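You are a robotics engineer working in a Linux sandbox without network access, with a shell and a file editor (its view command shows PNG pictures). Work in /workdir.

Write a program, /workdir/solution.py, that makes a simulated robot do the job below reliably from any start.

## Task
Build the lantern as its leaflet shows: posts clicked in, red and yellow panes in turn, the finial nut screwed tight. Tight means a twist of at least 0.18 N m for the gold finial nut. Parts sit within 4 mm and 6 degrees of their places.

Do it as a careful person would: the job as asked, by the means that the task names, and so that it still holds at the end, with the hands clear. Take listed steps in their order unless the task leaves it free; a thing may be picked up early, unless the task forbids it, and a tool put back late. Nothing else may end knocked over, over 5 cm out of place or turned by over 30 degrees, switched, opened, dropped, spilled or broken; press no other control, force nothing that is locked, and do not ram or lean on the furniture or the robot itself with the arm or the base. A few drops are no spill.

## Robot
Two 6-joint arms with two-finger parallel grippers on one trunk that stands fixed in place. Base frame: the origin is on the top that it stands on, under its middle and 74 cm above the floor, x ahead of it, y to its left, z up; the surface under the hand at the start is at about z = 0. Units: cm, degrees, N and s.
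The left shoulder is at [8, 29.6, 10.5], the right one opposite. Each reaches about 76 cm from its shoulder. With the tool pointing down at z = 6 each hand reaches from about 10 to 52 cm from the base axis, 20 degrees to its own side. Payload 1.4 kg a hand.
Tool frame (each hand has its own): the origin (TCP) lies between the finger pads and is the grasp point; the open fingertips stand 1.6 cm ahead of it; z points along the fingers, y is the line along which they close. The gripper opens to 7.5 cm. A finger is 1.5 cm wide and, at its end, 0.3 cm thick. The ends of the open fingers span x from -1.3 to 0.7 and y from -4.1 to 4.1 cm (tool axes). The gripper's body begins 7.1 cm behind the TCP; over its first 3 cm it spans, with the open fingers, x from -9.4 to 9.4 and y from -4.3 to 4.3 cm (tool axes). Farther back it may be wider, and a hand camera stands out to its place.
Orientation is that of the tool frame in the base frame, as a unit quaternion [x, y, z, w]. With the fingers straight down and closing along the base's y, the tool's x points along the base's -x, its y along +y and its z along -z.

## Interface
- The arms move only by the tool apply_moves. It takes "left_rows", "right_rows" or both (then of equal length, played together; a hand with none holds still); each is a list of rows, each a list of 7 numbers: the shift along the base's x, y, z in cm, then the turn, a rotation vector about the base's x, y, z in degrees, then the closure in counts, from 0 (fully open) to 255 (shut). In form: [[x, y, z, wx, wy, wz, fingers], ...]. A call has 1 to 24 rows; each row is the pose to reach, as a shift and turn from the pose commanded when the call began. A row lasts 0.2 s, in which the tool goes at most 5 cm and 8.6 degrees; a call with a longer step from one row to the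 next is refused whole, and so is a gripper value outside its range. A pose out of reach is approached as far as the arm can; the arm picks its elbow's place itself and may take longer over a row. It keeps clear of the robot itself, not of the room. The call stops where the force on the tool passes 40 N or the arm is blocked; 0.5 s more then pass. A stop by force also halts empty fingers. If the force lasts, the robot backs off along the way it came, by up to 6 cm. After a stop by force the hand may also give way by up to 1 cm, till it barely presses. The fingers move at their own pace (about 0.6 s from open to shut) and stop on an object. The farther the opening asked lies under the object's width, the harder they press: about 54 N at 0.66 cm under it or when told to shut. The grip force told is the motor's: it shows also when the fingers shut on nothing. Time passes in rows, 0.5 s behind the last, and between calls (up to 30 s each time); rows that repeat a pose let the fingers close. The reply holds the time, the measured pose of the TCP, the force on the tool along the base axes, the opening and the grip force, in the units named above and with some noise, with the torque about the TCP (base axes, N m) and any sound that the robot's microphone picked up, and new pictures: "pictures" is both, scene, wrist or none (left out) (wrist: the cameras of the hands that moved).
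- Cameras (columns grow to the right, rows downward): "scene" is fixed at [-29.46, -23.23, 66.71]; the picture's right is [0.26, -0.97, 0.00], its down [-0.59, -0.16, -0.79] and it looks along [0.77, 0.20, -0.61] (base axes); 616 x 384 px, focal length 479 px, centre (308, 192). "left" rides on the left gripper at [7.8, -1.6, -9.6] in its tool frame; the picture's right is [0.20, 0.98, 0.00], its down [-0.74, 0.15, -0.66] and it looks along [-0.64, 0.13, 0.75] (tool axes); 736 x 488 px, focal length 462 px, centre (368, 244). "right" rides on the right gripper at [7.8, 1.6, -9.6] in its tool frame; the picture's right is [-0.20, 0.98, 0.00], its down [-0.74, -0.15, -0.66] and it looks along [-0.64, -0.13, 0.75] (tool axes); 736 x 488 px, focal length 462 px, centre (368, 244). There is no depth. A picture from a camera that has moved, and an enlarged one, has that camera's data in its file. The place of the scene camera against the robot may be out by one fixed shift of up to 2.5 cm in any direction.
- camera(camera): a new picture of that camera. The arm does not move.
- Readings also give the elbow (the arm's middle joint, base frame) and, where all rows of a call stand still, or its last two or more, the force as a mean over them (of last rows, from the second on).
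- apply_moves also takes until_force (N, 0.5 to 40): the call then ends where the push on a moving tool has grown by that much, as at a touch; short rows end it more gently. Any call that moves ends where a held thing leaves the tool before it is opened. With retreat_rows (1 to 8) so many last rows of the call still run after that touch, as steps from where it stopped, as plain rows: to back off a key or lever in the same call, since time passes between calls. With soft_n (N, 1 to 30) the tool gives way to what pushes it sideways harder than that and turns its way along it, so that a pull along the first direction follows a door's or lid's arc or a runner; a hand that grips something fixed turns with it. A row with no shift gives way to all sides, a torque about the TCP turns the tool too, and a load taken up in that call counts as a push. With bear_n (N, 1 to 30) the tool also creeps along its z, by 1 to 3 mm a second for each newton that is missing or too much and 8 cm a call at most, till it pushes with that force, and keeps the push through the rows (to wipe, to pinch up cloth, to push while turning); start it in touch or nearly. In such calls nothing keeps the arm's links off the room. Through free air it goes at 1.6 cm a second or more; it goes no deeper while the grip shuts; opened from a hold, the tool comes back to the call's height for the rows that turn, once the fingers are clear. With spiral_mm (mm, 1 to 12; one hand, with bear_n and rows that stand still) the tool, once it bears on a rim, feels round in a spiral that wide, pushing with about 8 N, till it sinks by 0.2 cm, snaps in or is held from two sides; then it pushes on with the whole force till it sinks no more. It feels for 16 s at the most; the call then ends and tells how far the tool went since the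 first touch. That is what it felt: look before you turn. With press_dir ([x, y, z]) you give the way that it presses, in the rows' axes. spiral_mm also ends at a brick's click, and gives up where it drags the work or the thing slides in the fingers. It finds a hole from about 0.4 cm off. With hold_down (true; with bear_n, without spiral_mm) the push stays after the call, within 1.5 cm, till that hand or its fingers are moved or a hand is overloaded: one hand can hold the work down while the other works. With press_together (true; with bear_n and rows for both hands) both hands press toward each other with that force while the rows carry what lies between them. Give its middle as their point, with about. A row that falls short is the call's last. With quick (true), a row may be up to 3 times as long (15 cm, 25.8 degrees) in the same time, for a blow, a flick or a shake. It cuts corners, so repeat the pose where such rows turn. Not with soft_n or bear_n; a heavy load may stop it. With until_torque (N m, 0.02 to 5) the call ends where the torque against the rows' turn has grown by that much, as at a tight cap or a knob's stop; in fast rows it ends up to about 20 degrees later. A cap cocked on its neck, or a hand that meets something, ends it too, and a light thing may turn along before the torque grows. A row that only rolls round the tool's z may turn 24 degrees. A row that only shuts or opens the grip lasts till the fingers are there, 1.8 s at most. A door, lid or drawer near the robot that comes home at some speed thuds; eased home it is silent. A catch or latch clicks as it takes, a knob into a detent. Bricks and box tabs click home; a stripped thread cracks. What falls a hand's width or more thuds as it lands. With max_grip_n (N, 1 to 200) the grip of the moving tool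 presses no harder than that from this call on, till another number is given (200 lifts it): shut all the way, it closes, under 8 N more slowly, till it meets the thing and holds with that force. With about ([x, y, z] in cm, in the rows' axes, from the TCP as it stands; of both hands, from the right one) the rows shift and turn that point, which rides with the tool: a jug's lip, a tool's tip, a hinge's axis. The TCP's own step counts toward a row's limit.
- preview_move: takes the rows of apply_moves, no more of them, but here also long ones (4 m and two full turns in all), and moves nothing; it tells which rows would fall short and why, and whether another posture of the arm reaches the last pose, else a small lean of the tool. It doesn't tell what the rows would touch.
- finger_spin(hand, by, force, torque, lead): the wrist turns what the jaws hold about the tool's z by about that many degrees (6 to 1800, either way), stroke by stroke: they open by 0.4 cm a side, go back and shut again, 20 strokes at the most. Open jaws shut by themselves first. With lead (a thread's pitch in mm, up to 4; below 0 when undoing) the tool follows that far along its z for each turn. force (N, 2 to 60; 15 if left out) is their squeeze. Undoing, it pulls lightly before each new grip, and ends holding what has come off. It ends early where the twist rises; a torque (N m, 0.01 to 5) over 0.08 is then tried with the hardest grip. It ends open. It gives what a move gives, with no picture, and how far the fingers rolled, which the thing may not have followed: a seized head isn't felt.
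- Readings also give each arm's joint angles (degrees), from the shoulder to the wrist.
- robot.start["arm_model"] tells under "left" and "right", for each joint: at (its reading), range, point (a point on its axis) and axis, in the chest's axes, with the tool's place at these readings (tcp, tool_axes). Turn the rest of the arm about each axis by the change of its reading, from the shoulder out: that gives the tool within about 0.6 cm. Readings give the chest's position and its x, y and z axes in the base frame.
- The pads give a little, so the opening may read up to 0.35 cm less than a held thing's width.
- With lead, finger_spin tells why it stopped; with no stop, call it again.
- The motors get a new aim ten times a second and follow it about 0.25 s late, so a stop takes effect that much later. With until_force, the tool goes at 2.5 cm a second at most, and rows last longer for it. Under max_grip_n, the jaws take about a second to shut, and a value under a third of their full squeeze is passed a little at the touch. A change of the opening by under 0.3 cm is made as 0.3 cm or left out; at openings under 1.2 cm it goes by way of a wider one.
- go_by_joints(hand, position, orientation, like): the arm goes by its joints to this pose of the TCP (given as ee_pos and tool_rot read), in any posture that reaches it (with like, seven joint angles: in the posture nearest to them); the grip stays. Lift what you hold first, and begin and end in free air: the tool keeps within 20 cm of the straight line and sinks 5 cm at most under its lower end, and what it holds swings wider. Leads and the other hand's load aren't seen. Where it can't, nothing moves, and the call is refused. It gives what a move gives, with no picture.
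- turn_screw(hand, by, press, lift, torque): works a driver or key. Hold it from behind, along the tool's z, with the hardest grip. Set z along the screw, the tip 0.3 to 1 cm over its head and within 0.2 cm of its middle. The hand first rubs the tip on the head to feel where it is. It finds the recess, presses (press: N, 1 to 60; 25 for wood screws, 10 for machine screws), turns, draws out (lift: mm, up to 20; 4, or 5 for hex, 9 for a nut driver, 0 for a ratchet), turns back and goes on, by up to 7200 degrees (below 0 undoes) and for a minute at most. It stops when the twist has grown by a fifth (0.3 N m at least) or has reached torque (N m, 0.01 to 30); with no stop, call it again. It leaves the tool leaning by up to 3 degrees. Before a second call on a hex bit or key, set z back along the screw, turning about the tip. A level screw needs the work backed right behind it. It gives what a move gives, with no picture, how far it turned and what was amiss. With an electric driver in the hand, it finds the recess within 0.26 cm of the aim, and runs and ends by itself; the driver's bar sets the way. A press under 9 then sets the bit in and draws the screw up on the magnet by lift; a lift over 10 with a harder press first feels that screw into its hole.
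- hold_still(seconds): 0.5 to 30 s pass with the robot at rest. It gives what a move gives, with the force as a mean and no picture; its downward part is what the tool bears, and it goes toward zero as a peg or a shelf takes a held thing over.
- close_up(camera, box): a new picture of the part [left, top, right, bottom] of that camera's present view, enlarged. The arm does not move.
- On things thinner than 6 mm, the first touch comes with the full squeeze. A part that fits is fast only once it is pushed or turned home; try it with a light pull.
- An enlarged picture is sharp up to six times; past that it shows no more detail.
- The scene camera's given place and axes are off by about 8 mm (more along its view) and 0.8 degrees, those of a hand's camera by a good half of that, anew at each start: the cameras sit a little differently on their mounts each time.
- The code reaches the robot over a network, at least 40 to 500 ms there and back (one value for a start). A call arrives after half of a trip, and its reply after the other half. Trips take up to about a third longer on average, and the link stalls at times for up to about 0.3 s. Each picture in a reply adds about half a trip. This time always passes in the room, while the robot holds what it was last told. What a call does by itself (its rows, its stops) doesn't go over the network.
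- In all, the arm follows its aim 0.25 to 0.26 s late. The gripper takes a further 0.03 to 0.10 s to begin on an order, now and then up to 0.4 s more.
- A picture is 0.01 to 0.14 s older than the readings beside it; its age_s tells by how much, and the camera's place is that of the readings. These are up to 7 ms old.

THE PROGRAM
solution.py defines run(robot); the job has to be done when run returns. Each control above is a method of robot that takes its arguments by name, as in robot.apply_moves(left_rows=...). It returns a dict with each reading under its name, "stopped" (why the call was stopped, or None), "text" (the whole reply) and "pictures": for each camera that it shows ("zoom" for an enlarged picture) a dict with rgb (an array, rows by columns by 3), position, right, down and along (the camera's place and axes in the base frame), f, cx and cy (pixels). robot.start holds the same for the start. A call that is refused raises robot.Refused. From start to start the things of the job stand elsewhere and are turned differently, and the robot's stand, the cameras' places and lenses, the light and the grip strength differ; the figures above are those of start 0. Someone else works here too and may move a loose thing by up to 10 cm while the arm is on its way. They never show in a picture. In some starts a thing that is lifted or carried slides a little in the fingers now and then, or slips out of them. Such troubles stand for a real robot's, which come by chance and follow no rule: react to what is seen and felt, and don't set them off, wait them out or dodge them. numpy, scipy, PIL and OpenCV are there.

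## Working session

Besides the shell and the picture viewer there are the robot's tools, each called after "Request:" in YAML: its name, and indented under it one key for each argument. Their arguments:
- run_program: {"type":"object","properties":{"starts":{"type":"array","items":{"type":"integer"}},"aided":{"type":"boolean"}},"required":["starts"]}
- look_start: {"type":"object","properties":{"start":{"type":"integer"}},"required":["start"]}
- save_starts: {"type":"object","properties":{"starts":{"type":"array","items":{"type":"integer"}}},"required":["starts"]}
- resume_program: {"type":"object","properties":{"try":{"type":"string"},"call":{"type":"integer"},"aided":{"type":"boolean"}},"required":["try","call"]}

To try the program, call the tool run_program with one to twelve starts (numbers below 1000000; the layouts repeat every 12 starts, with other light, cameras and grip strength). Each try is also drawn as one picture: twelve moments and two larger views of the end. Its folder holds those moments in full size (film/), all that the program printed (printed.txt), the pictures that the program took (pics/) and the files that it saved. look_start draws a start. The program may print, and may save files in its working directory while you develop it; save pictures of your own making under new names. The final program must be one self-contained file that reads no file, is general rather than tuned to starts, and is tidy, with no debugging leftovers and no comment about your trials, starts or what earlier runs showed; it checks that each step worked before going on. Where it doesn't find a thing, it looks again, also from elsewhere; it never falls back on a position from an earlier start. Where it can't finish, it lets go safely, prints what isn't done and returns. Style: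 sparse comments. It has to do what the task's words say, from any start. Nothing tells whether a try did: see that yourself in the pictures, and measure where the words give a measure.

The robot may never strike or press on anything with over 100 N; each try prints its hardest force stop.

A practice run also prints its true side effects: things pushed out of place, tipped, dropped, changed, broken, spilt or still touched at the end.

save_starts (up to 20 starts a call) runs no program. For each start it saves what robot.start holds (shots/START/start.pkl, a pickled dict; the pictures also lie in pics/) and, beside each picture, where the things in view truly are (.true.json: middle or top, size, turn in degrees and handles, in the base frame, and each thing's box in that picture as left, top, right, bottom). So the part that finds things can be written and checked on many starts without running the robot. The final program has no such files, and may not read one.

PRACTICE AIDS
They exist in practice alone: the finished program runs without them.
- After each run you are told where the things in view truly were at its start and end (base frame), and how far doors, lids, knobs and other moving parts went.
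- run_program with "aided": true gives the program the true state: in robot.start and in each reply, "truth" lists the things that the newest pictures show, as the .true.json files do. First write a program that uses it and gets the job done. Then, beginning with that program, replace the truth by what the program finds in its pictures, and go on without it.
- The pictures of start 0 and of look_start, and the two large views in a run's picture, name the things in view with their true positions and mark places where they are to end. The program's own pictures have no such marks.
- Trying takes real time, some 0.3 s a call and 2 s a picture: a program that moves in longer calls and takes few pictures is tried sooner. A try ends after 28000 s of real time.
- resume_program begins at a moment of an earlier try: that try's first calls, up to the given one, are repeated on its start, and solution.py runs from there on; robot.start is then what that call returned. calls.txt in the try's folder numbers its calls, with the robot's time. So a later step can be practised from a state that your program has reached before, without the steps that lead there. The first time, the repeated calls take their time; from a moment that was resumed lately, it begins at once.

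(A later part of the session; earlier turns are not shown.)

```bash
cd /workdir; cat src/e_plan.py src/b_shapes.py
```

```text
# ------------------------------------------------------ grasps and regrasps

class Hold:
    """One way to grip a part. Pinches: height on the part, offset across it, depth along the fingers, merit.

    use: "final" if it will do for the lantern, "stopover" if it won't, "fallen" if it is only for a part that lies about.
    low: how far below the pinch the fingertips may feel for the table.
    """

    def __init__(self, pinches, width, opening, grip, leans=(-65, 65), headings=(0,), liked=10, rolls=(0,), use="final", low=0):
        self.width, self.opening, self.grip, self.use, self.low = width, opening, grip, use, low
        found = [(pose((x, 0, z), pointing(a, lean)) @ pose((0, 0, -depth), rz(roll)), merit - abs(lean - liked) / 15 - abs(roll) / 5)
                 for z, x, depth, merit in pinches for lean in range(leans[0], leans[1] + 1, 5) for a in headings for roll in rolls]
        self.poses, self.merit = (np.array(column) for column in zip(*found))
        self.height = pinches[0][0]


PANE_HOLDS = [Hold([(z, x, 0.4, merit - abs(x) / 2) for z, merit in ((8.1, 0), (8.7, -1.5)) for x in (-1.2, -0.6, 0, 0.6, 1.2)],
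                   0.39, 2.4, 40),
              Hold([(7.9, 0, 0.3, 0)], 5.06, 6.8, 12, headings=(90,), use="stopover"),
              Hold([(z, 0, 1.6, z / 4 - 5) for z in (7.9, 6.2, 4.5, 2.9, 1.2)], 5.06, 6.8, 20, (-130, 130), (90,), use="fallen", low=0.2),
              Hold([(z, 0, 0.9, 0) for z in (7.9, 6.2, 4.5, 2.9, 1.2)], 5.06, 6.8, 20, (-150, 150), (90,), use="fallen"),
              Hold([(z, x, 0.7, -1) for z, x in ((1, 0), (1, -1.7), (1, 1.7), (4.5, -1.7), (4.5, 1.7), (8.1, -1.7), (8.1, 1.7))],
                   0.39, 2, 40, (-180, 175), use="fallen")]
HOLDS = {"post": [Hold([(7.9, 0, 0.1, 0)], 1.35, 3.4, 200),
                  Hold([(z, 0, 1.15, -3 - abs(z - 6)) for z in (6, 7.9, 4, 2)], 1.3, 2.7, 200, (-150, 150), use="fallen", low=0.2)],
         "red": PANE_HOLDS, "yellow": PANE_HOLDS,
         "ring": [Hold([(3.2, 0, 0.7, 0), (3.7, 0, 0.9, -1)], 4, 6.4, 20)],
         "roof": [Hold([(3.3, 0, 0.9, 0)], 3.7, 6, 200, headings=(0, 15, 30, 45))],
         "nut": [Hold([(0.9, 0, 1.2, 0), (1.1, 0, 1.1, -0.5)], 2.7, 4.6, 200, (10, 35), liked=20, low=0.6),
                 Hold([(0.9, 0, 1.2, 5)], 2.8, 5.2, 30, (-140, 140), liked=0, rolls=(-16, 0, 16), use="stopover")]}
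TURNS = {"post": 36, "red": 2, "yellow": 2, "ring": 36, "roof": 6, "nut": 36}
FIRST_TURN, LIFTS = 60, pose([(0, 0, 1.5), (0, 0, 3)])
Plan = namedtuple("Plan", "score arm hold grasp pick place seat")


def alike(kind):
    """The turns about a part's axis that change nothing."""
    return pose(R=rz(np.arange(TURNS[kind]) * 360 / TURNS[kind]))


def backed(T, cm):
    return T @ pose((0, 0, -cm))


def weakest(*scores):
    """A chain's score: near that of its weakest link, but the others count a little."""
    return 2 - 3 * np.logaddexp.reduce(-np.array(scores) / 3)


class Seat:
    """A place for a part, on a holder or on the table.

    way: shifts from there on the way in. mouth: how much higher the part rests if it misses.
    poses: the part's allowed poses in the seat's frame. settled: the pose that it takes once let go.
    turns: angles through which the hand has to turn the part there.
    """

    def __init__(self, kind, holder, T, way, mouth=0, poses=None, settled=None, turns=()):
        self.kind, self.holder, self.node = kind, holder, Node(None, T, holder)
        self.way, self.mouth, self.settled, self.turns = np.array(way, float), mouth, settled, turns
        self.part, self.loose = None, False
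        self.poses = alike(kind) if poses is None else poses

    def takes(self, part):
        """Whether the seat is empty and made for such a part; a rack's slots take panes of either colour."""
        return not self.part and (part.kind == self.kind or part.kind == "yellow" and self.holder.kind == "pane rack")

    def twin(self):
        """The same place, as a stopover."""
        return Seat(self.kind, self.holder, self.node.T, self.way, self.mouth)

    def shifts(self):
        return self.way @ self.holder.world()[:3, :3].T if self.holder else self.way

    def moves(self):
        return [*pose(self.shifts()), *(orbit(np.eye(4), self.node.place, a) for a in self.turns)]


def lantern_seats(base, arms):
    """The places of the parts, in the order of the leaflet. Slots near a shoulder come first, as they may need a stopover."""
    seats = [Seat("ring", base, pose((0, 0, DECK)), [(0, 0, 13.5), (0, 0, 12.2)], ROD_TOP - DECK)]
    seats += [Seat("post", base, pose(R=rz(a)) @ pose((CIRCLE, 0, 1.4)), [(0, 0, 3.2), (0, 0, 1.6)], 1.2)
              for a in range(0, 360, 60)]
    for kind, first in (("red", 30), ("yellow", 90)):
        slots = [Seat(kind, base, pose(R=rz(a)) @ pose((APOTHEM, 0, 1.1), rz(90)),
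                      [rz(a) @ (2.6, 0, 2.5), (0, 0, 2.3), (0, 0, 1.9)], 1.5) for a in range(first, 360, 120)]
        seats += sorted(slots, key=lambda slot: min(norm(slot.node.place - arm.root) for arm in arms))
    return seats + [Seat("roof", base, pose((0, 0, ROOF_SEAT)), [(0, 0, 6.2), (0, 0, 4.6)], 3.65),
                    Seat("nut", base, pose((0, 0, ROD_TOP - 0.3)), [(0, 0, 2.2), (0, 0, 0.9)], 0.3,
                         turns=(30, -30, -FIRST_TURN))]


def rack_seats(rack):
    if rack.kind == "post rack":
        return [Seat("post", rack, pose((x, y, 0.8)), [(0, 0, 3.2), (0, 0, 1.6)], 1.2) for x in (-3.5, 3.5) for y in (-7, 0, 7)]
    return [Seat("red", rack, pose((x, y, 0.5)), [(0, 0, 3.5), (0, 0, 1.9)], 1.5) for x in (-4.3, 4.3) for y in (-7.5, 0, 7.5)]


class Planner:
    """Chooses arm and grasp, and where no single grasp will do, a place to set the part down in between."""

    def __init__(self, room, part):
        self.room, self.part = room, part
        self.holds = [hold for hold in HOLDS[part.kind] if hold.use != "fallen" or part.parent is None]

    def ease(self, arm, hold, T, moves):
        """For tool poses T that hold the part, how easy it is to come, hold and leave; -inf where it can't."""
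        over = shifted(T, 0.5 * UP) if hold.low and hold.use == "fallen" else T
        stages = [(over, hold.opening, 0), (backed(T, 2.5), hold.opening, 0.3), (backed(T, 5), hold.opening, 0.5)]
        stages += [(over, hold.width, 0.25)] + [(move @ T, hold.width, 0) for move in moves]
        solved, other = [arm.solve(S) for S, _, _ in stages], self.room.other(arm)
        parked = [other.solve(other.parking())[0]]
        room, bent = np.min([r for _, r in solved], 0), np.abs(solved[0][0])
        tips = apply(T, block(1.3, hold.opening + 0.6, 1.5, 1.55, (0.1, 0)))[..., 2].min(-1)
        from_above = (T[..., 2, 2] < -0.2) & (tips > (-1 if hold.low else 0.1))
        ok = np.nonzero((room > 1) & (bent[..., 0] < 1.65) & (bent[..., 4] < 1.25) & from_above)
        gap, least = np.full(len(ok[0]), 1.2), -0.6 - min(self.room.whim, 0.6)
        for k, ((q, _), (_, width, more)) in enumerate(zip(solved, stages)):
            live = gap > least
            if live.any():
                gap[live] = np.minimum(gap[live], arm.clearance(q[ok][live], width, False, [self.part], parked[:k == 2]) - more)
        score, last_resort = np.full(room.shape, -np.inf), (gap < 0.05) | (room[ok] < 3)
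        score[ok] = np.where(gap > least, 3 * gap + np.minimum(room[ok], 12) / 4 - bent[ok][:, 4] - 10 * last_resort, -np.inf)
        return score

    def options(self, poses, moves=LIFTS, among=None, final=False):
        """For each arm and hold: the ease of each grasp with the part in the best of these poses, and the tool's pose."""
        found = {}
        for arm in self.room.arms:
            for hold in self.holds:
                T = poses[None] @ hold.poses[:, None]
                score = np.full(T.shape[:2], -np.inf)
                wanted = np.isfinite(among[arm, hold][0]) if among else np.ones(len(T), bool)
                if wanted.any() and (hold.use == "final" or not final):
                    score[wanted] = self.ease(arm, hold, T[wanted], moves)
                found[arm, hold] = score.max(1), T[np.arange(len(T)), score.argmax(1)]
        return found

    def as_held(self, arm, hold, seat):
        """The best way into a seat with the grasp that the hand has now."""
        T = seat.node.world() @ seat.poses @ inv(self.part.T)
        score = self.ease(arm, hold, T, seat.moves())
        return Plan(score.max(), arm, hold, None, None, T[score.argmax()], seat)

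    def link(self, picks, places, seat):
        plans = []
        for (arm, hold), (a, pick) in picks.items():
            b, place = places[arm, hold]
            score = hold.merit + a + b + arm.random.normal(0, self.room.whim, len(a))
            k = np.argmax(score)
            plans.append(Plan(score[k], arm, hold, hold.poses[k], pick[k], place[k], seat))
        return max(plans, key=lambda plan: plan.score)

    def into(self, seat, picks=None, final=False):
        return self.options(seat.node.world() @ seat.poses, seat.moves(), picks, final)

    def out_of(self, T):
        return self.options(T @ alike(self.part.kind))

    def in_place(self, seat):
        """The best grasp of the part as it sits in its seat."""
        picks = self.options(self.part.world() @ alike(self.part.kind), seat.moves()[1:], final=True)
        return self.link(picks, picks, seat)

    def direct(self, seat):
        self.picks = self.out_of(self.part.world())
        return self.link(self.picks, self.into(seat, self.picks, True), seat)

    def detour(self, seat, spares):
        """The first move of the best chain of two or three."""
        end, stops = self.into(seat, final=True), []
        for spare in spares:
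            leave = self.out_of(spare.node.world() @ (spare.poses[0] if spare.settled is None else spare.settled))
            stops.append((self.link(self.picks, self.into(spare, self.picks), spare), leave, self.link(leave, end, seat).score))
        chains = [(weakest(first.score, last), first) for first, _, last in stops]
        if max((score for score, _ in chains), default=-np.inf) < 2:
            for second, _, last in stops:
                if np.isfinite(last):
                    come = self.into(second.seat)
                    chains += [(weakest(first.score, self.link(leave, come, None).score, last) - 1, first) for first, leave, _ in stops]
        score, first = max(chains, key=lambda chain: chain[0], default=(-np.inf, None))
        return first and first._replace(score=score)

    def openness(self, P):
        """Rates places on the table by the room round them and by how easy they are to reach."""
        room = self.room
        gap = np.min([gap_to(t, P) - 2 * (extent([t])[:, 2].max() > 5) for t in room.things + room.fixed if t is not self.part], 0)
        gap = np.minimum(gap, -(P[..., :2] @ room.low_fence[:, :2].T + room.low_fence[:, 2]).max(-1) - 2)
        reach = np.min([np.abs(norm(P[..., :2] - arm.root[:2], axis=-1) - 31) for arm in room.arms], 0)
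        return gap, np.minimum(gap, 12) - np.maximum(reach - 7, 0) / 2

    def free_spots(self, n):
        P = spots(np.arange(12, 54, 2), np.arange(-36, 37, 2), 0.5)
        gap, score = self.openness(P)
        score, found = np.where(gap > 3, score, -np.inf), []
        while len(found) < n and np.isfinite(score.max()):
            found.append(P[np.argmax(score)] * (1, 1, 0))
            score[norm(P - found[-1], axis=1) < 7] = -np.inf
        return found

    def pushes(self, n=3000):
        """Level pushes of the part toward open table: where the fingertips start, their shift, and what it is worth."""
        room, part, random = self.room, self.part, self.room.left.random
        B, r = apply(part.world(), CARGO[part.kind][:, :3]), CARGO[part.kind][:, 3]
        way, length = rz(random.uniform(0, 360, n))[:, :, 0], random.uniform(3, 14, (n, 1))
        met = B[random.integers(len(B), size=n)]
        behind = met[:, None] - way[:, None] * np.arange(0.5, 11, 0.25)[:, None]
        tip = behind[np.arange(n), np.argmax(gap_to(part, behind) > 1.2, 1)]
        tip[:, 2] = np.maximum(met[:, 2] - 0.3, 0.25)
        moved = B + (way * length)[:, None, None] * np.linspace(0, 1, 7)[:, None, None]
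        gap = np.min([gap_to(t, moved) - r for t in room.things + room.fixed if t is not part], 0).min(2)
        jammed = np.maximum(min(gap[0, 0], 0) - gap.min(1), 0)
        to_go = cdist(moved[:, -1].mean(1), self.free_spots(6) or [B[0]]).min(1)
        worth = (np.minimum(self.openness(moved[:, -1] * (1, 1, 0))[1].min(1), 4) / 2 - to_go / 2 - 6 * jammed
                 - norm(np.cross(met - B.mean(0), way), axis=1) + random.normal(0, room.whim, n))
        return tip, way * (length + 0.8), worth

    def shove(self):
        """The best push that an arm can do with its fingers shut: arm, first pose and shift; or None."""
        tips, shifts, worths = self.pushes()
        strokes, k = [], np.repeat(np.argsort(-worths)[:1200], 25)
        for arm in self.room.arms:
            other, draw = self.room.other(arm), lambda a, b: arm.random.uniform(a, b, len(k))
            R = pointing(heading(tips[k] - arm.root) + draw(-120, 120), draw(-40, 65)) @ turn(0, draw(-0.6, 0.6))
            T, shift, worth = pose(tips[k] - 1.6 * R[:, :, 2], R), shifts[k], worths[k] - R[:, 2, 2]
            stages = [(shifted(T, s * shift + z * UP), [self.part]) for s, z in ((1, 0.4), (0.6, 0.4), (0.3, 0.4), (1, 3))]
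            for S, skip in [(backed(shifted(T, 0.4 * UP), cm), []) for cm in (0, 2.5, 5)] + stages:
                q, space = arm.solve(S)
                worth[(space < 3) | (np.abs(q[:, 0]) > 1.65) | (np.abs(q[:, 4]) > 1.2)] = -np.inf
                live = np.flatnonzero(np.isfinite(worth))
                if len(live):
                    gap = arm.clearance(q[live], 0, False, skip, [other.solve(other.parking())[0]])
                    worth[live] += np.where(gap > -0.2, np.minimum(gap, 1) - 1, -np.inf) / 2
            strokes.append((worth.max(), arm, T[worth.argmax()], shift[worth.argmax()]))
        best = max(strokes, key=lambda stroke: stroke[0])
        return best[1:] if np.isfinite(best[0]) else None

    def table_seats(self, many, tilts=(90,)):
        """Places on the table; a post or pane is put down with one of these tilts, and comes to lie flat."""
        kind, seats, way = self.part.kind, [], [(0, 0, 3), (0, 0, 1)]
        for spot in self.free_spots(12 if many else 4):
            arm = min(self.room.arms, key=lambda arm: norm(spot - arm.root))
            turned = [pose(spot, rz(heading(arm.root - spot) + a)) for a in (range(0, 360, 40) if many else (0, 70, -70))]
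            if kind in ("ring", "roof"):
                seats.append(Seat(kind, None, pose(spot), way))
            elif kind == "nut":
                tipped = [pose((0, 0, 1.37 * abs(np.sin(rad(t)))), rz(a) @ ry(t)) for t in (-26, 26) for a in range(0, 360, 15)]
                seats.append(Seat(kind, None, pose(spot), way, poses=np.array(tipped), settled=np.eye(4)))
                seats += [Seat(kind, None, T, way, poses=LYING[kind] @ TWOFOLD) for T in turned]
            else:
                poses = np.concatenate([pose(LYING[kind][:3, 3] + z * UP, ry(t - 90) @ LYING[kind][:3, :3]) @ TWOFOLD
                                        for t in tilts for z in (0, 0.8)[:1 + (kind != "post")]])
                seats += [Seat(kind, None, T @ TWOFOLD[1], way, poses=poses, settled=LYING[kind]) for T in turned]
        return seats


# ------------------------------------------------------------------ shapes

# Brightness, redness and yellowness of each material against the table's (see tone).
TONES = {
    "table": (0, 0, 0), "wood": (-0.4, 0.28, -0.11), "post": (-0.66, 0.37, -0.05), "hole": (-1.05, 0.42, -0.11), "white": (0.17, -0.12, -0.15),
    "red": (-0.33, 0.9, -0.1), "yellow": (-0.24, 0.14, 0.67), "gold": (-0.27, 0.16, 0.6), "cream": (0.2, -0.09, -0.05),
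    "tan": (0.03, -0.04, -0.005), "grey": (0.03, -0.075, -0.09), "hand": (-0.57, -0.08, -0.13), "unknown": (0, 0, 0)}
MATERIAL = {name: i for i, name in enumerate(TONES)}
TONE = np.array(list(TONES.values()))
DECK, CIRCLE, APOTHEM, ROOF_SEAT, NUT_SEAT, ROD_TOP = 2.6, 7.23, 6.26, 9.9, 13.5, 14.3


class Piece:
    """A convex piece of a thing. Marks lie on a surface; quiet pieces only hide others."""

    def __init__(self, points, material, mark=False, quiet=False):
        self.points = P = np.asarray(points, float)
        self.material, self.mark, self.quiet = MATERIAL[material], mark, quiet or material == "unknown"
        hull = ConvexHull(P)
        self.planes = np.unique(np.round(hull.equations, 4), axis=0)
        face = np.repeat(np.arange(len(hull.simplices)), 3)
        other = hull.neighbors.ravel()
        n1, n2 = hull.equations[face, :3], hull.equations[other, :3]
        keep = (face < other) & ((n1 * n2).sum(1) < 0.99995)
        self.ends = hull.simplices[:, [[1, 2], [0, 2], [0, 1]]].reshape(-1, 2)[keep]
        self.n1, self.n2 = n1[keep], n2[keep]
        self.centre = (P.min(0) + P.max(0)) / 2
        self.radius = norm(P - self.centre, axis=1).max()


def lathe(profile, n=24, at=(0, 0)):
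    a = np.arange(n) * 2 * np.pi / n
    return np.array([(at[0] + r * np.cos(t), at[1] + r * np.sin(t), z) for z, r in profile for t in a])


def block(x, y, z0, z1, at=(0, 0)):
    return np.array([(at[0] + i * x / 2, at[1] + j * y / 2, z) for i in (-1, 1) for j in (-1, 1) for z in (z0, z1)])


def rounded(x, y, r, z0, z1):
    corner = lathe([(z0, r), (z1, r)], 8)
    return np.concatenate([corner + (i * (x / 2 - r), j * (y / 2 - r), 0) for i in (-1, 1) for j in (-1, 1)])


SHAPE = {
    "base": [Piece(lathe([(0.1, 9.4), (0.76, 9.4), (0.82, 9.34)], 6), "wood"),
             Piece(lathe([(0.3, 8.95), (DECK - 0.06, 8.95), (DECK, 8.89)], 6), "wood"),
             Piece(lathe([(DECK, 0.38), (ROD_TOP - 0.15, 0.38), (ROD_TOP, 0.26)], 16), "gold")]
    + [Piece(lathe([(DECK - 0.02, 0.56), (DECK - 0.01, 0.56)], 16, (CIRCLE, 0)) @ rz(a).T, "hole", mark=True)
       for a in range(0, 360, 60)]
    + [Piece(block(0.51, 5.28, DECK - 0.02, DECK - 0.01, (APOTHEM, 0)) @ rz(a).T, "hole", mark=True)
       for a in range(30, 360, 60)],
    "roof": [Piece(lathe([(0, 9.41), (1.1, 9.41)], 6), "wood"),
             Piece(lathe([(1.1, 9.41), (1.4, 3)], 6), "red"),
             Piece(lathe([(1.3, 5.5), (2.7, 1.9)], 6), "red", quiet=True),
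             Piece(lathe([(2.1, 1.9), (3.58, 1.9)]), "red", quiet=True),
             Piece(lathe([(3.58, 1.9), (3.6, 1.9)]), "gold"),
             Piece(lathe([(3.6, 0.5), (3.61, 0.5)], 16), "hole", mark=True)],
    "post": [Piece(lathe(profile, 16), "post") for profile in (
        [(0, 0.3), (0.15, 0.44), (1.2, 0.44)], [(1.2, 0.675), (2.4, 0.675), (2.6, 0.565)],
        [(2.6, 0.565), (2.8, 0.675), (3.05, 0.675), (3.3, 0.605)], [(3.3, 0.605), (6.9, 0.605)],
        [(6.9, 0.605), (7.15, 0.675), (7.4, 0.675), (7.6, 0.565)], [(7.6, 0.565), (7.8, 0.675), (8.9, 0.675), (9, 0.575)])],
    "red": [Piece(block(5.06, 0.39, 0, 9.1), "red")],
    "yellow": [Piece(block(5.06, 0.39, 0, 9.1), "yellow")],
    "ring": [Piece(lathe([(0, 2.1), (1.4, 2.1)]), "grey"), Piece(lathe([(1.4, 2), (4.38, 2)]), "tan"),
             Piece(lathe([(4.38, 2), (4.4, 2)]), "cream"), Piece(lathe([(4.4, 0.5), (4.41, 0.5)], 16), "gold", mark=True)],
    "nut": [Piece(lathe([(0, 1.37), (1.44, 1.37)]), "gold"),
            Piece(lathe([(1.44, 0.58), (1.86, 0.97), (2.42, 1.19), (3, 1.07), (3.7, 0.32)]), "gold")],
    "post rack": [Piece(rounded(12, 19, 0.4, 0.17, 2), "white")],
    "pane rack": [Piece(rounded(16, 19, 0.4, 0.17, 2), "white")],
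    "finger": [Piece([(0.75, -0.08, 1.39), (0.75, 0.17, 1.39), (-0.51, -0.09, 1.38), (-0.51, 0.25, 1.38),
                      (0.79, 0.05, -1.31), (0.79, 0.63, -1.31), (-1.7, 0.4, -1.31)], "hand"),
               Piece([(-0.51, -0.09, 1.38), (0.79, 0.05, -1.31), (0.79, 0.63, -1.31), (-4.39, 0.12, -2.87), (-4.8, 1, -2.87),
                      (0.79, 2.2, -5.09), (0.23, 2.52, -6.77), (0.2, 0.4, -6.77), (-6.2, 0.5, -6.77), (-6.2, 1.8, -6.77)], "hand")],
    "palm": [Piece(points, "unknown") for points in (
        block(10.4, 9, -9.4, -6.7, (-4.3, 0)), block(11, 13, -7.4, -6.4, (-4.4, 0)), block(4, 4, -6.7, -4.9, (-7.8, 0)),
        lathe([(-24, 3.6), (-9, 3.2)], 8, (-4.4, 0)), block(7, 1.2, -12.6, -11.3, (2, 0)))],
    "lens": [Piece(block(3.6, 3.6, -3.4, 0), "unknown")]}
```

```bash
cd /workdir; cat src/d_arm.py
```

```text
# ------------------------------------------------------------ keeping clear

# Upright bodies of each thing: half sizes in x and y, bottom, top, corner radius. The widest ones are six-sided.
BULK = {
    "base": [(9.2, 9.2, 0, DECK, 9.2), (0.4, 0.4, 0, 14.3, 0.4)],
    "roof": [(9.2, 9.2, 0, 1.5, 9.2), (5.5, 5.5, 0, 2.1, 5.5), (3, 3, 0, 2.9, 3), (1.8, 1.8, 0, 3.7, 1.8)],
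    "post": [(0.68, 0.68, 0, 9, 0.68)], "red": [(2.55, 0.2, 0, 9.1, 0)], "yellow": [(2.55, 0.2, 0, 9.1, 0)],
    "ring": [(2.07, 2.07, 0, 4.4, 2.07)], "nut": [(1.4, 1.4, 0, 3.7, 1.4)],
    "post rack": [(6, 9.5, 0, 2, 0)], "pane rack": [(8, 9.5, 0, 2, 0)],
    "trunk": [(5.3, 5.3, 0, 11, 5.3), (3, 3, 0, 150, 3)], "shoulder": [(5, 5, 0, 15, 5), (5.5, 10, 0, 1, 0)]}
PANE_BALLS = [(x, 0, z, 0.35) for x in np.linspace(-2.25, 2.25, 6) for z in np.linspace(0.35, 8.7, 8)]
CARGO = {kind: np.array(balls, float) for kind, balls in {
    "post": [(0, 0, z, 0.7) for z in np.linspace(0.7, 8.3, 9)], "red": PANE_BALLS, "yellow": PANE_BALLS,
    "ring": [(*p, 1) for p in lathe([(1, 1.2), (3.4, 1.2)], 6)], "nut": [(0, 0, 1, 1.5), (0, 0, 2.5, 1.2)],
    "roof": [(*p, 0.8) for p in np.r_[lathe([(0.7, 8.4)], 30), lathe([(0.7, 5.5), (0.7, 2.5)], 12)]]}.items()}
FINGER_BALLS = np.array([
    (x, t / 2, z, max(t / 2, 0.25)) for z, back, front, t, n in [
        (1.35, -0.6, 0.3, 0.35, 3), (0.8, -1.1, 0.45, 0.45, 3), (0.2, -1.7, 0.45, 0.55, 4), (-0.5, -2.4, 0.35, 0.7, 4),
        (-1.3, -3.1, 0.2, 0.9, 4), (-2.2, -4, 0, 1.2, 4), (-3.2, -5, -0.2, 1.5, 4), (-4.3, -6.3, -0.4, 1.9, 4),
        (-5.6, -8.8, -0.6, 2.2, 5)] for x in np.linspace(back, front, n)])
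HAND_BALLS = np.array([(x, y, -7.9, 1.7) for x in (-8, -5.6, -3.2, -0.8) for y in (-5, -2.6, 0, 2.6, 5)]
                      + [(-4.4, 0, z, 3.5) for z in (-11, -14, -17, -20)] + [(x, 0, -12, 1.5) for x in (1, 3.5, 6)])
EASY = rad([(-88, -50, 40, 5, -64, -111), (88, 50, 150, 82, 64, 111)])
LEVER = np.array([45, 42, 35, 22, 18, 12])


def gap_to(thing, P):
    """Distance of points from a thing's bodies."""
    X = np.abs(apply(inv(thing.world()), P.reshape(-1, 3)) + (0, 0, 100)) - (0, 0, 100)
    best = np.full(len(X), 99.)
    for hx, hy, z0, z1, r in BULK[thing.kind]:
        a, b = X[:, 0] - hx + r, X[:, 1] - hy + r
        side = np.hypot(np.maximum(a, 0), np.maximum(b, 0)) + np.minimum(np.maximum(a, b), 0) - r
        if r > 9:
            side = np.maximum(0.866 * X[:, 0] + 0.5 * X[:, 1], X[:, 1]) - 0.88 * r
        end = np.maximum(z0 - X[:, 2], X[:, 2] - z1)
        best = np.minimum(best, np.hypot(np.maximum(side, 0), np.maximum(end, 0)) + np.minimum(np.maximum(side, end), 0))
    return best.reshape(P.shape[:-1])


def extent(things):
    """Corners of boxes round the things."""
    return np.concatenate([apply(t.world(), block(2 * hx, 2 * hy, z0, z1)) for t in things for hx, hy, z0, z1, _ in BULK[t.kind]])


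def fence_round(points):
    return ConvexHull(np.asarray(points)[:, :2]).equations


class Room:
    """What is known to stand about, and the fences within which nothing else does."""

    def __init__(self, robot):
        self.arms = [Arm(robot, name, self) for name in HANDS]
        self.left, self.right = self.arms
        self.things, self.lost, self.seats = [], [], []
        self.fixed = [Node("trunk", np.eye(4))] + [Node("shoulder", pose(arm.root * (1, 1, 0))) for arm in self.arms]
        self.home = []
        for arm in self.arms:
            P, r = arm.balls(arm.q[None])
            self.home.append(np.concatenate([P[0] + r[:, None] * d for d in lathe([(0, 1)], 8)]))
        self.home = np.concatenate(self.home)
        self.kit, self.floor, self.whim = np.zeros((0, 3)), 14.3, 0
        self.widen([])

    def widen(self, things):
        """Takes the ground under these things into the fences."""
        for thing in things:
            hx, hy, _, _, r = BULK[thing.kind][0]
            rim = lathe([(0, r + 2.5)], 12) if r else rounded(2 * hx + 5, 2 * hy + 5, 2.5, 0, 1)
            self.kit = np.r_[self.kit, apply(thing.world(), rim)]
        low = self.home[self.home[:, 2] < 20]
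        self.low_fence = fence_round(np.r_[self.kit, low[low[:, 0] > 25], block(20, 52, 0, 1, (2, 0))])
        self.sides = (self.kit[:, 1] + 2).min(initial=-43.3), (self.kit[:, 1] - 2).max(initial=45)
        self.high_fence = fence_round(np.r_[self.kit, self.home, block(30, 78, 0, 1), block(1, 50, 0, 1, (58, 0))])

    def of(self, *kinds):
        return [t for t in self.things if t.kind in kinds]

    def family(self, thing):
        return [t for t in self.things if thing in t.chain()]

    def lose(self, part):
        """Notes that a part is not where it was thought to be."""
        part.attach(None)
        self.things.remove(part)
        self.lost.append(part)
        self.unseat(part)

    def unseat(self, part):
        for seat in self.seats:
            if seat.part is part:
                seat.part = None

    def other(self, arm):
        return self.right if arm is self.left else self.left

    def in_sight(self):
        return self.things + [n for arm in self.arms for n in (arm.hand, arm.camera, *arm.fingers)]


# -------------------------------------------------------------------- arms

class Arm:
    """One arm. Its readings differ from the truth: `hand` is the best estimate of the true tool pose."""

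    def __init__(self, robot, name, room):
        self.robot, self.name, self.room = robot, name, room
        self.root = np.add(robot.start["arm_model"][name]["point"][0], robot.start["chest position"])
        self.root[2] = robot.start["chest position"][2]
        self.hand = Node("palm", np.eye(4))
        self.fingers = [Node("finger", np.eye(4), self.hand) for _ in range(2)]
        self.zero, self.tool, self.shift, self.skew = np.zeros(6), np.eye(4), np.zeros(3), np.eye(3)
        self.held, self.span, self.closure = None, 0, 0
        self.lens = np.array([robot.start["pictures"][name][k] for k in ("cx", "cy", "f")])
        self.read(robot.start)
        self.command, self.ahead = self.reading.copy(), deg(self.q[0])
        self.mount = inv(self.reading) @ camera_pose(robot.start["pictures"][name])
        self.camera = Node("lens", self.mount, self.hand)
        self.random, self.clicked = np.random.default_rng(1), False

    def read(self, reply):
        get = lambda key: np.array(reply[f"{self.name}_{key}"], float)
        self.reading = pose(get("ee_pos"), Rotation.from_quat(get("tool_rot")).as_matrix())
        self.width, self.force, self.torque = float(get("width")), get("contact_force"), get("ft_torque")
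        self.put(inverse(self.root, self.reading)[0])
        for finger, s in zip(self.fingers, (1, -1)):
            finger.T = pose((0, s * self.width / 2, 0), np.diag([1., s, 1]))

    def put(self, q):
        self.q, self.hand.T = q, self.true(q)[0]

    def true(self, q):
        T, joints = forward(self.root, q + self.zero)
        T = T @ self.tool
        return pose(T[..., :3, 3] + self.shift, self.skew @ T[..., :3, :3]), joints

    def trust(self):
        """Keeps what a fit found about the hand's pose."""
        T = self.true(self.q)[0]
        self.shift = self.shift + self.hand.place - T[:3, 3]
        self.skew = expm(logm(self.hand.T[:3, :3] @ T[:3, :3].T @ self.skew))

    def solve(self, T):
        return inverse(self.root, pose(T[..., :3, 3] - self.shift, self.skew.T @ T[..., :3, :3]) @ inv(self.tool), self.zero)

    def to_read(self, T):
        """What the readings will show when the tool is truly at T."""
        return forward(self.root, self.solve(T)[0])[0]

    def balls(self, q, width=None, cargo=True):
        """Balls that fill the arm and what it carries; the arm's own big ones come first."""
        T, joints = self.true(q)
        width = self.width if width is None else width
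        F = FINGER_BALLS + (0, width / 2, 0, 0)
        local = [[(*self.mount[:3, 3] - 1.2 * self.mount[:3, 2], 2.6)], HAND_BALLS, F, F * (1, -1, 1, 1)]
        if cargo and self.held:
            local.append(np.c_[apply(self.held.T, CARGO[self.held.kind][:, :3]), CARGO[self.held.kind][:, 3]])
        local = np.concatenate(local)
        shoulder, elbow, pitch, wrist = joints
        limbs = [a + s * (b - a) for a, b, ss in ((shoulder, elbow, (0.5, 0.75, 1)), (elbow, pitch, (0.2, 0.4, 0.6, 0.8, 1)),
                                                  (pitch, wrist, (0.5, 1))) for s in ss]
        limbs.append(wrist + 6.5 * unit(np.cross(wrist - pitch, np.cross(UP, shoulder - self.root))))
        P = np.concatenate([np.stack(limbs, -2), apply(T, local[:, :3])], -2)
        return P, np.r_[np.full(len(limbs), 4.), local[:, 3]]

    def clearance(self, q, width=None, cargo=True, skip=(), beside=None):
        """For each posture the room around the arm in cm, less a share that grows away from the fingertips.

        beside: postures of the other arm to reckon with, if not its present one.
        """
        if len(q) > 500:
            return np.concatenate([self.clearance(half, width, cargo, skip, beside) for half in np.array_split(q, 2)])
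        P, r = self.balls(q, width, cargo)
        room, big = self.room, r > 1.45
        grown = r + 0.8 * big
        gap = P[..., 2] - room.floor + 0.5 * (r < 0.27)
        for thing in room.things + room.fixed:
            if thing not in skip and self.hand not in thing.chain():
                E = extent([thing])
                near = (np.abs(P - (E.max(0) + E.min(0)) / 2) < np.ptp(E, axis=0) / 2 + grown[:, None] + 4).all(-1)
                gap[near] = np.minimum(gap[near], gap_to(thing, P[near]))
        low, high = (-(P[..., :2] @ f[:, :2].T + f[:, 2]).max(-1) for f in (room.low_fence, room.high_fence))
        fence = np.minimum(high, np.maximum(low + np.maximum(P[..., 2] - 8, 0) / 3, P[..., 2] - 21)) + 2
        fence[:, :3] = 99
        elbow_in = np.minimum(P[:, 2, 1] - room.sides[0], room.sides[1] - P[:, 2, 1]) - 4.2 - 3.5 * np.abs(np.cos(q[:, 0]))
        wrist_out = ((P[:, 9] - self.root) * turn(2, q[:, 0])[:, :, 0]).sum(1)
        upper, lens = unit(P[:, 2] - P[:, 0]), P[:, 11] - P[:, 2]
        lens_out = norm(lens - upper * np.clip((lens * upper).sum(1), -UPPER, 0)[:, None], axis=1) - 6.3
        gap = np.minimum(gap, fence) - grown
        gap = np.min([np.where(big | (gap > 0), gap, 10 * gap).min(-1), 4 * elbow_in, wrist_out - 6, 3 * lens_out], 0)
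        other = room.other(self)
        for posture in [other.q] if beside is None else beside:
            Q, s = other.balls(posture[None])
            mine, theirs = (np.flatnonzero((k > 1.75) | (np.arange(len(k)) % 4 == 0)) for k in (r, s))
            between = cdist(P[:, mine].reshape(-1, 3), Q[0, theirs]) - s[theirs]
            gap = np.minimum(gap, (between.min(1).reshape(len(q), -1) - r[mine]).min(1) - 2.5)
        return gap

    def connect(self, ends):
        """Postures from one end to the other, clear of everything and high where they can be; or None."""
        tight = np.minimum(self.clearance(ends) - 0.25, 1.5)

        def free(a, b):
            q = a + np.linspace(0, 1, int(norm((b - a) * LEVER) / 1.3) + 2)[:, None] * (b - a)
            need = np.minimum(1.5, (tight + 0.12 * norm((q[:, None] - ends) * LEVER, axis=2)).min(1))
            return all((self.clearance(q[k::3]) > need[k::3]).all() for k in range(min(3, len(q))))

        if norm((ends[1] - ends[0]) * LEVER) < 12 and free(*ends):
            return ends
        for scatter in (0.25, 0.5):
            s = np.clip(self.random.uniform(-0.3, 1.3, (400, 1)), 0, 1).repeat(6, 1)
            s[::3, 0] = self.random.permutation(s[::3, 0])
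            q = ends[0] + s * (ends[1] - ends[0]) + self.random.normal(0, scatter, (400, 6)) * self.random.uniform(0.1, 1, (400, 1))
            q = np.clip(q, LOW + 0.08, HIGH - 0.08)[(np.abs(q[:, 4]) < 1.3) & (q[:, 2] > 0.6)]
            q = np.r_[ends, q[self.clearance(q) > 2]]
            low = np.clip(16.5 - self.lowest(q), 0, 12) / 3
            cost = (norm((q[:, None] - q) * LEVER, axis=2) + 3) * (1 + np.maximum(low[:, None], low))
            checked = set()
            for _ in range(40):
                before = dijkstra(cost, indices=1, return_predecessors=True)[1]
                if before[0] < 0:
                    break
                path = [0]
                while path[-1] != 1:
                    path.append(before[path[-1]])
                for a, b in zip(path, path[1:]):
                    if (a, b) not in checked and not free(q[a], q[b]):
                        cost[a, b] = cost[b, a] = 0
                        break
                    checked.add((a, b))
                else:
                    return q[path]

    def way_out(self, q):
        """Short steps from a posture to one that is high up and has room around it."""
        way, gap = [q], self.clearance(q[None])[0]
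        while len(way) < 25 and (gap < 2.5 or self.lowest(way[-1][None])[0] < 16):
            q = way[-1] + 2 * unit(self.random.normal(size=(80, 6))) / LEVER
            room = deg(np.minimum(q - LOW, HIGH - q).min(1))
            gaps = np.minimum(self.clearance(q), self.clearance((q + way[-1]) / 2) + 0.2)
            score = np.where((gaps > min(gap - 0.05, 1.5)) & (room > 2), 2 * np.minimum(gaps, 3) + self.lowest(q), -np.inf)
            if not np.isfinite(score.max()):
                break
            way.append(q[np.argmax(score)])
            gap = gaps[np.argmax(score)]
        return np.array(way)

    def route(self, goal):
        path = self.connect(np.array([self.q, goal]))
        if path is None:
            out, back = self.way_out(self.q), self.way_out(goal)
            path = self.connect(np.array([out[-1], back[-1]]))
            if path is None:
                raise Trouble(f"no clear way for the {self.name} arm")
            path = np.r_[out[:-1], path, back[-2::-1]]
        return path

    def play(self, poses, **options):
        """Runs the commanded poses as rows; tells whether all of them ran."""
        poses = list(poses)
        while poses:
            cm, degrees = apart(self.command, poses[0])
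            poses[:1] = line(self.command, poses[0], int(max(cm / 4.5, degrees / 8)) + 1)
            part, poses = poses[:24], poses[24:]
            rows = [[*(T[:3, 3] - self.command[:3, 3]).tolist(), *deg(logm(T[:3, :3] @ self.command[:3, :3].T)).tolist(),
                     self.closure] for T in part]
            self.reply = self.robot.apply_moves(**{self.name + "_rows": rows}, **options)
            for arm in self.room.arms:
                arm.read(self.reply)
            self.clicked |= any(word in self.reply["text"] for word in ("snap", "click"))
            cut = bool(self.reply["stopped"]) or "out of reach" in self.reply["text"]
            cm, degrees = apart(self.reading, part[-1])
            lost = cut or cm > 2.5 or degrees > 8 or "now the measured" in self.reply["text"]
            self.command = self.reading.copy() if lost else part[-1].copy()
            on_cut(self) if cut else 0  #D
            if self.held and self.closure == 255:
                self.check_hold()
            if cut:
                return False
        return True

    def check_hold(self):
        """If the part has slipped out, opens the fingers at once: they may have shut on something else."""
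        if "left the tool" in self.reply["text"]:
            self.read(self.robot.hold_still(seconds=1))
        if self.width < self.span / 2:
            part, self.held = self.held, None
            self.room.lose(part)
            self.jaws(self.span + 1.5)
            raise Trouble(f"the {part.kind} slipped out of the fingers")

    def travel(self, T, midway=None, path=None):
        """Through free air to the true pose T. midway is called before the hand comes down among the things."""
        if apart(self.hand.T, T)[0] > 12:
            self.shift, self.skew = np.zeros(3), np.eye(3)
        goal, room = self.solve(T)
        if room < 0:
            raise Trouble(f"out of the {self.name} arm's reach")
        path, q = self.route(goal) if path is None else path, []
        path[0], path[-1], self.command = self.q, goal, self.reading.copy()
        for a, b in zip(path, path[1:]):
            fine = forward(self.root, a + np.linspace(0, 1, 41)[:, None] * (b - a))[0]
            steps = np.array([apart(A, B) for A, B in zip(fine, fine[1:])]).max(0) * 40
            n = int(max(steps / (3.6, 7.5))) + 1
            q += list(a + np.arange(1, n + 1)[:, None] / n * (b - a))
        k = max(np.flatnonzero(self.lowest(np.array(q)) > 11.5), default=-1) + 1
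        poses = forward(self.root, np.array(q))[0]
        for leg, then in ((poses[:k], midway), (poses[k:], None)) if midway and 0 < k < len(q) else ((poses, None),):
            if not self.play(leg):
                raise Trouble(f"the {self.name} arm was stopped on its way")
            if then:
                then()

    def travel_to_one(self, poses, midway=None):
        """To the first of these poses that there is a way to; tells whether there was one."""
        for _ in range(3):
            if not len(poses):
                break
            try:
                path = self.route(self.solve(poses[0])[0])
            except Trouble:
                poses = poses[norm(poses[:, :3, 3] - poses[0, :3, 3], axis=1) > 8]
            else:
                self.travel(poses[0], midway, path)
                return True
        return False

    def parking(self):
        return pose(self.root * (1, 1, 0) + rz(self.ahead) @ (21, 0, 33), pointing(self.ahead, 45))

    def rise(self):
        """Straight up from the start pose, and into parking."""
        self.slide(pose(self.hand.place * (1, 1, 0) + (0, 0, 18.5), pointing(0, 16)))
        self.park()

    def park(self):
        if apart(self.hand.T, self.parking())[0] > 3:
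            self.travel(self.parking())
        if not self.held and self.closure < 255:
            self.jaws(0)

    def slide(self, T, step=1.5, **options):
        """Straight to the true pose T."""
        goal = self.to_read(T)
        cm, degrees = apart(self.command, goal)
        return self.play(line(self.command, goal, int(max(cm / step, degrees / 6)) + 1), **options)

    def nudge(self, d, step=1.5, **options):
        """Shifts the commanded pose."""
        return self.play(line(self.command, shifted(self.command, d), int(norm(d) / step) + 1), **options)

    def swing(self, T, centre, degrees, **options):
        """Round an upright axis, to the true pose T turned by so many degrees."""
        angles = np.linspace(self.turned(T), degrees, int(abs(degrees - self.turned(T)) / 7) + 2)[1:]
        return self.play(self.to_read(orbit(T, centre, angles)), **options)

    def turned(self, T):
        return deg(logm(self.hand.T[:3, :3] @ T[:3, :3].T)[2])

    def lag(self):
        """How much higher the tool stands than it is told to."""
        return self.reading[2, 3] - self.command[2, 3]

    def settle(self, T, within=0.08, tries=3):
        """To the true pose T, making up for the joints' give."""
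        for _ in range(tries):
            goal = self.to_read(T)
            miss, twist = goal[:3, 3] - self.reading[:3, 3], logm(goal[:3, :3] @ self.reading[:3, :3].T)
            if norm(miss) < within and deg(norm(twist)) < 1:
                break
            aim = pose(self.command[:3, 3] + miss, expm(twist) @ self.command[:3, :3])
            self.play(line(self.command, aim, int(max(norm(miss), deg(norm(twist)) / 4)) + 1))

    def steady(self, T):
        """Like settle, but finer, and for the lower end of the held part."""
        goal, tip = self.to_read(T), self.held.T[:3, 3]
        for _ in range(7):
            miss, twist = apply(goal, tip) - apply(self.reading, tip), logm(goal[:3, :3] @ self.reading[:3, :3].T)
            askew = deg(norm(twist)) > 1
            if norm(miss * (1, 1, 0.5)) < 0.06 and not askew:
                break
            R = expm(twist * askew) @ self.command[:3, :3]
            aim = pose(apply(self.command, tip) + 0.7 * miss - R @ tip, R)
            self.play(line(self.command, aim, int(max(norm(miss), deg(norm(twist)) / 4)) + 1))

    def jaws(self, width, **options):
        self.closure = int(round(255 * np.clip(1 - width / 7.5, 0, 1)))
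        self.play([self.command], **options)

    def look(self, around=None):
        """A picture from the hand's camera, enlarged round some points if they are given."""
        if around is not None:
            C = apply(inv(self.camera.world()), around)
            uv = self.lens[:2] + self.lens[2] * C[:, :2] / np.maximum(C[:, 2:], 1)
            size = 2 * self.lens[:2]
            half = size / 2 * np.clip(((np.ptp(uv, axis=0) + 30) / size).max(), 0.2, 1)
            middle = np.clip((uv.min(0) + uv.max(0)) / 2, half, size - half)
            if half[0] < 0.4 * size[0]:
                box = np.r_[np.ceil(middle - half), np.floor(middle + half)].astype(int).tolist()
                return View(self.robot.close_up(camera=self.name, box=box)["pictures"]["zoom"], self.camera)
        return View(self.robot.camera(camera=self.name)["pictures"][self.name], self.camera)

    def sees(self, T, points, wide=False):
        """For each pose of the hand, which points are in its picture and not behind its shut or wide open fingers."""
        C = apply(inv(T @ self.camera.T), points)
        u, v = np.moveaxis(self.lens[:2] + self.lens[2] * C[..., :2] / np.maximum(C[..., 2:], 1), -1, 0)
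        edge = np.where(np.abs(u - 368) < 85, 410, 140) if wide else np.minimum(150 + np.abs(u - 380), 420)
        return (C[..., 2] > 3) & (u > 30) & (u < 700) & (v > 30) & (v < edge)

    def lowest(self, q):
        P, r = self.balls(q)
        return (P[..., 2] - r).min(1)

    def lookouts(self, point):
        """Some postures from which the point is in the picture."""
        q = self.random.uniform(*EASY, (30000, 6))
        T = self.true(q)[0]
        seen = (self.sees(T, [point]) | self.sees(T, [point], True))[:, 0]
        return q[seen & (T[:, 2, 3] > 5) & (T[:, 0, 3] > 0) & (norm(T[:, :3, 3] - point, axis=1) < 48)][:2000]

    def viewpoints(self, point, distances=(24, 34), pixel=(368, 120), sway=(90, 20), n=3000):
        """Reachable, clear poses from which the point shows near this pixel."""
        rnd = self.random
        R = (pointing(heading(point - self.root) + rnd.uniform(-100, 100, n), rnd.uniform(-30, 60, n))
             @ turn(0, rnd.normal(0, 0.25, n)))
        uv = (np.array(pixel) + rnd.uniform(-1, 1, (n, 2)) * sway - self.lens[:2]) / self.lens[2]
        sight = apply(self.camera.T, unit(np.c_[uv, np.ones(n)]) * rnd.uniform(*distances, (n, 1)))
        T = pose(point - np.einsum("nij,nj->ni", R, sight), R)
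        q, room = self.solve(T)
        ok = (room > 6) & (np.abs(q[:, 4]) < 1.2)
        T, q = T[ok], q[ok]
        ok = self.clearance(q) > 2 if len(q) else []
        return T[ok], q[ok]
```

```bash
cd /workdir; sed -n 1,304p src/c_vision.py | cut -c1-170 | grep -n "def \|class " ; cat w/x13.py; cat w/x6.py; cat w/ed.py
```

```text
5:def spread(cm, degrees):
10:class Node:
13:    def __init__(self, kind, T, parent=None):
17:    def world(self):
20:    def chain(self):
23:    def attach(self, parent):
28:    def place(self):
32:    def axis(self):
36:def tone(rgb):
42:def camera_pose(picture):
47:class View:
50:    def __init__(self, picture, camera):
57:    def project(self, X):
61:    def rays(self, uv):
65:    def inside(self, uv, margin=3):
68:    def shows(self, uv, C):
72:def sample(image, uv):
80:def cast(eye, rays, things):
104:class Outline:
107:    def __init__(self, view, targets, things, gap=5.0):
146:    def points(self):
150:    def strength(self, step):
156:    def search(self, reach, keep=3):
177:    def best_shift(self, reach, pick=None):
190:def twist_of(T):
194:class Fit:
200:    def __init__(self, looks, free, things):
204:    def outlines(self, gap):
208:    def slopes(self, o, normal):
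222:    def step(self, terms):
239:    def share(self, o):
245:    def rough(self, cm):
258:    def refine(self, cms=(0.8, 0.5, 0.25, 0.15)):
287:    def best_of(self, *methods):
300:    def support(self, things=None, view=None):
# drops: let go of some parts part-way along the first carry
_rng=np.random.default_rng(int(time.time()*1000)%100000)
COUNT=Counter();WHEN={'post':(2,6),'red':(2,),'yellow':(2,)};ARMED=[None]
_take=Job.take
def take(self,part,plan):
    _take(self,part,plan);COUNT[part.kind]+=1
    ARMED[0]=_rng.random() if COUNT[part.kind] in WHEN.get(part.kind,()) and plan.hold.use!='fallen' else None
Job.take=take
_play=Arm.play
def play(self,poses,**o):
    if ARMED[0] is not None and self.held and traceback.extract_stack()[-2].name=='travel':
        u,ARMED[0]=ARMED[0],None;poses=list(poses);_play(self,poses[:max(1,int(u*len(poses)+1))])
        part,self.held=self.held,None;print('DROP',part.kind,part.place.round(1));self.room.lose(part);SEEN.clear();self.jaws(self.span+1.5);self.robot.hold_still(seconds=1.5)
        raise Trouble('test drop')
    return _play(self,poses,**o)
Arm.play=play
_seats=lantern_seats
def lantern_seats(base,arms): return _seats(base,arms)[:13]
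class Done(BaseException): pass
_run=run
import builtins
def print(*a,**k):
    if 'offline' not in vars(TAP[0]):
        with open('log.txt','a') as f: builtins.print(*a,file=f)
    if str(a[0]).startswith(('Setback','Giving','Not done','The lantern','cpu','  PRESS','A post')): builtins.print(*[str(x)[:160] for x in a[:4]],'[%d]'%TAP[0].n)
_pe=traceback.print_exc
traceback.print_exc=lambda **k:print('Setback-TB',traceback.format_exc()[-1500:])
def run(robot):
    robot=Tap(robot)
    try:
        if 'STATE' in globals():
            job=loads(zlib.decompress(base64.b64decode(STATE)),robot);robot.n=STATE_N
            fresh=globals().get('upgrade');fresh and fresh(job)
            job.build()
        else: _run(robot)
    except Done: pass
    except Exception: traceback.print_exc()
    print('cpu',round(time.process_time()),'MB',__import__('resource').getrusage(0).ru_maxrss//1024,'calls',robot.n,'pics',robot.pics,'t',robot.last['time'])
def peek(job,tag): pass
def nut_hook(*a): pass
def sub(f,a,b):
    f='/workdir/'+f;s=open(f).read();assert s.count(a)==1,(f,s.count(a),a);open(f,'w').write(s.replace(a,b))
def between(f,a,b,new):
    f='/workdir/'+f;s=open(f).read();i=s.index(a);j=s.index(b,i+1) if b else len(s);open(f,'w').write(s[:i]+new+s[j:])
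```

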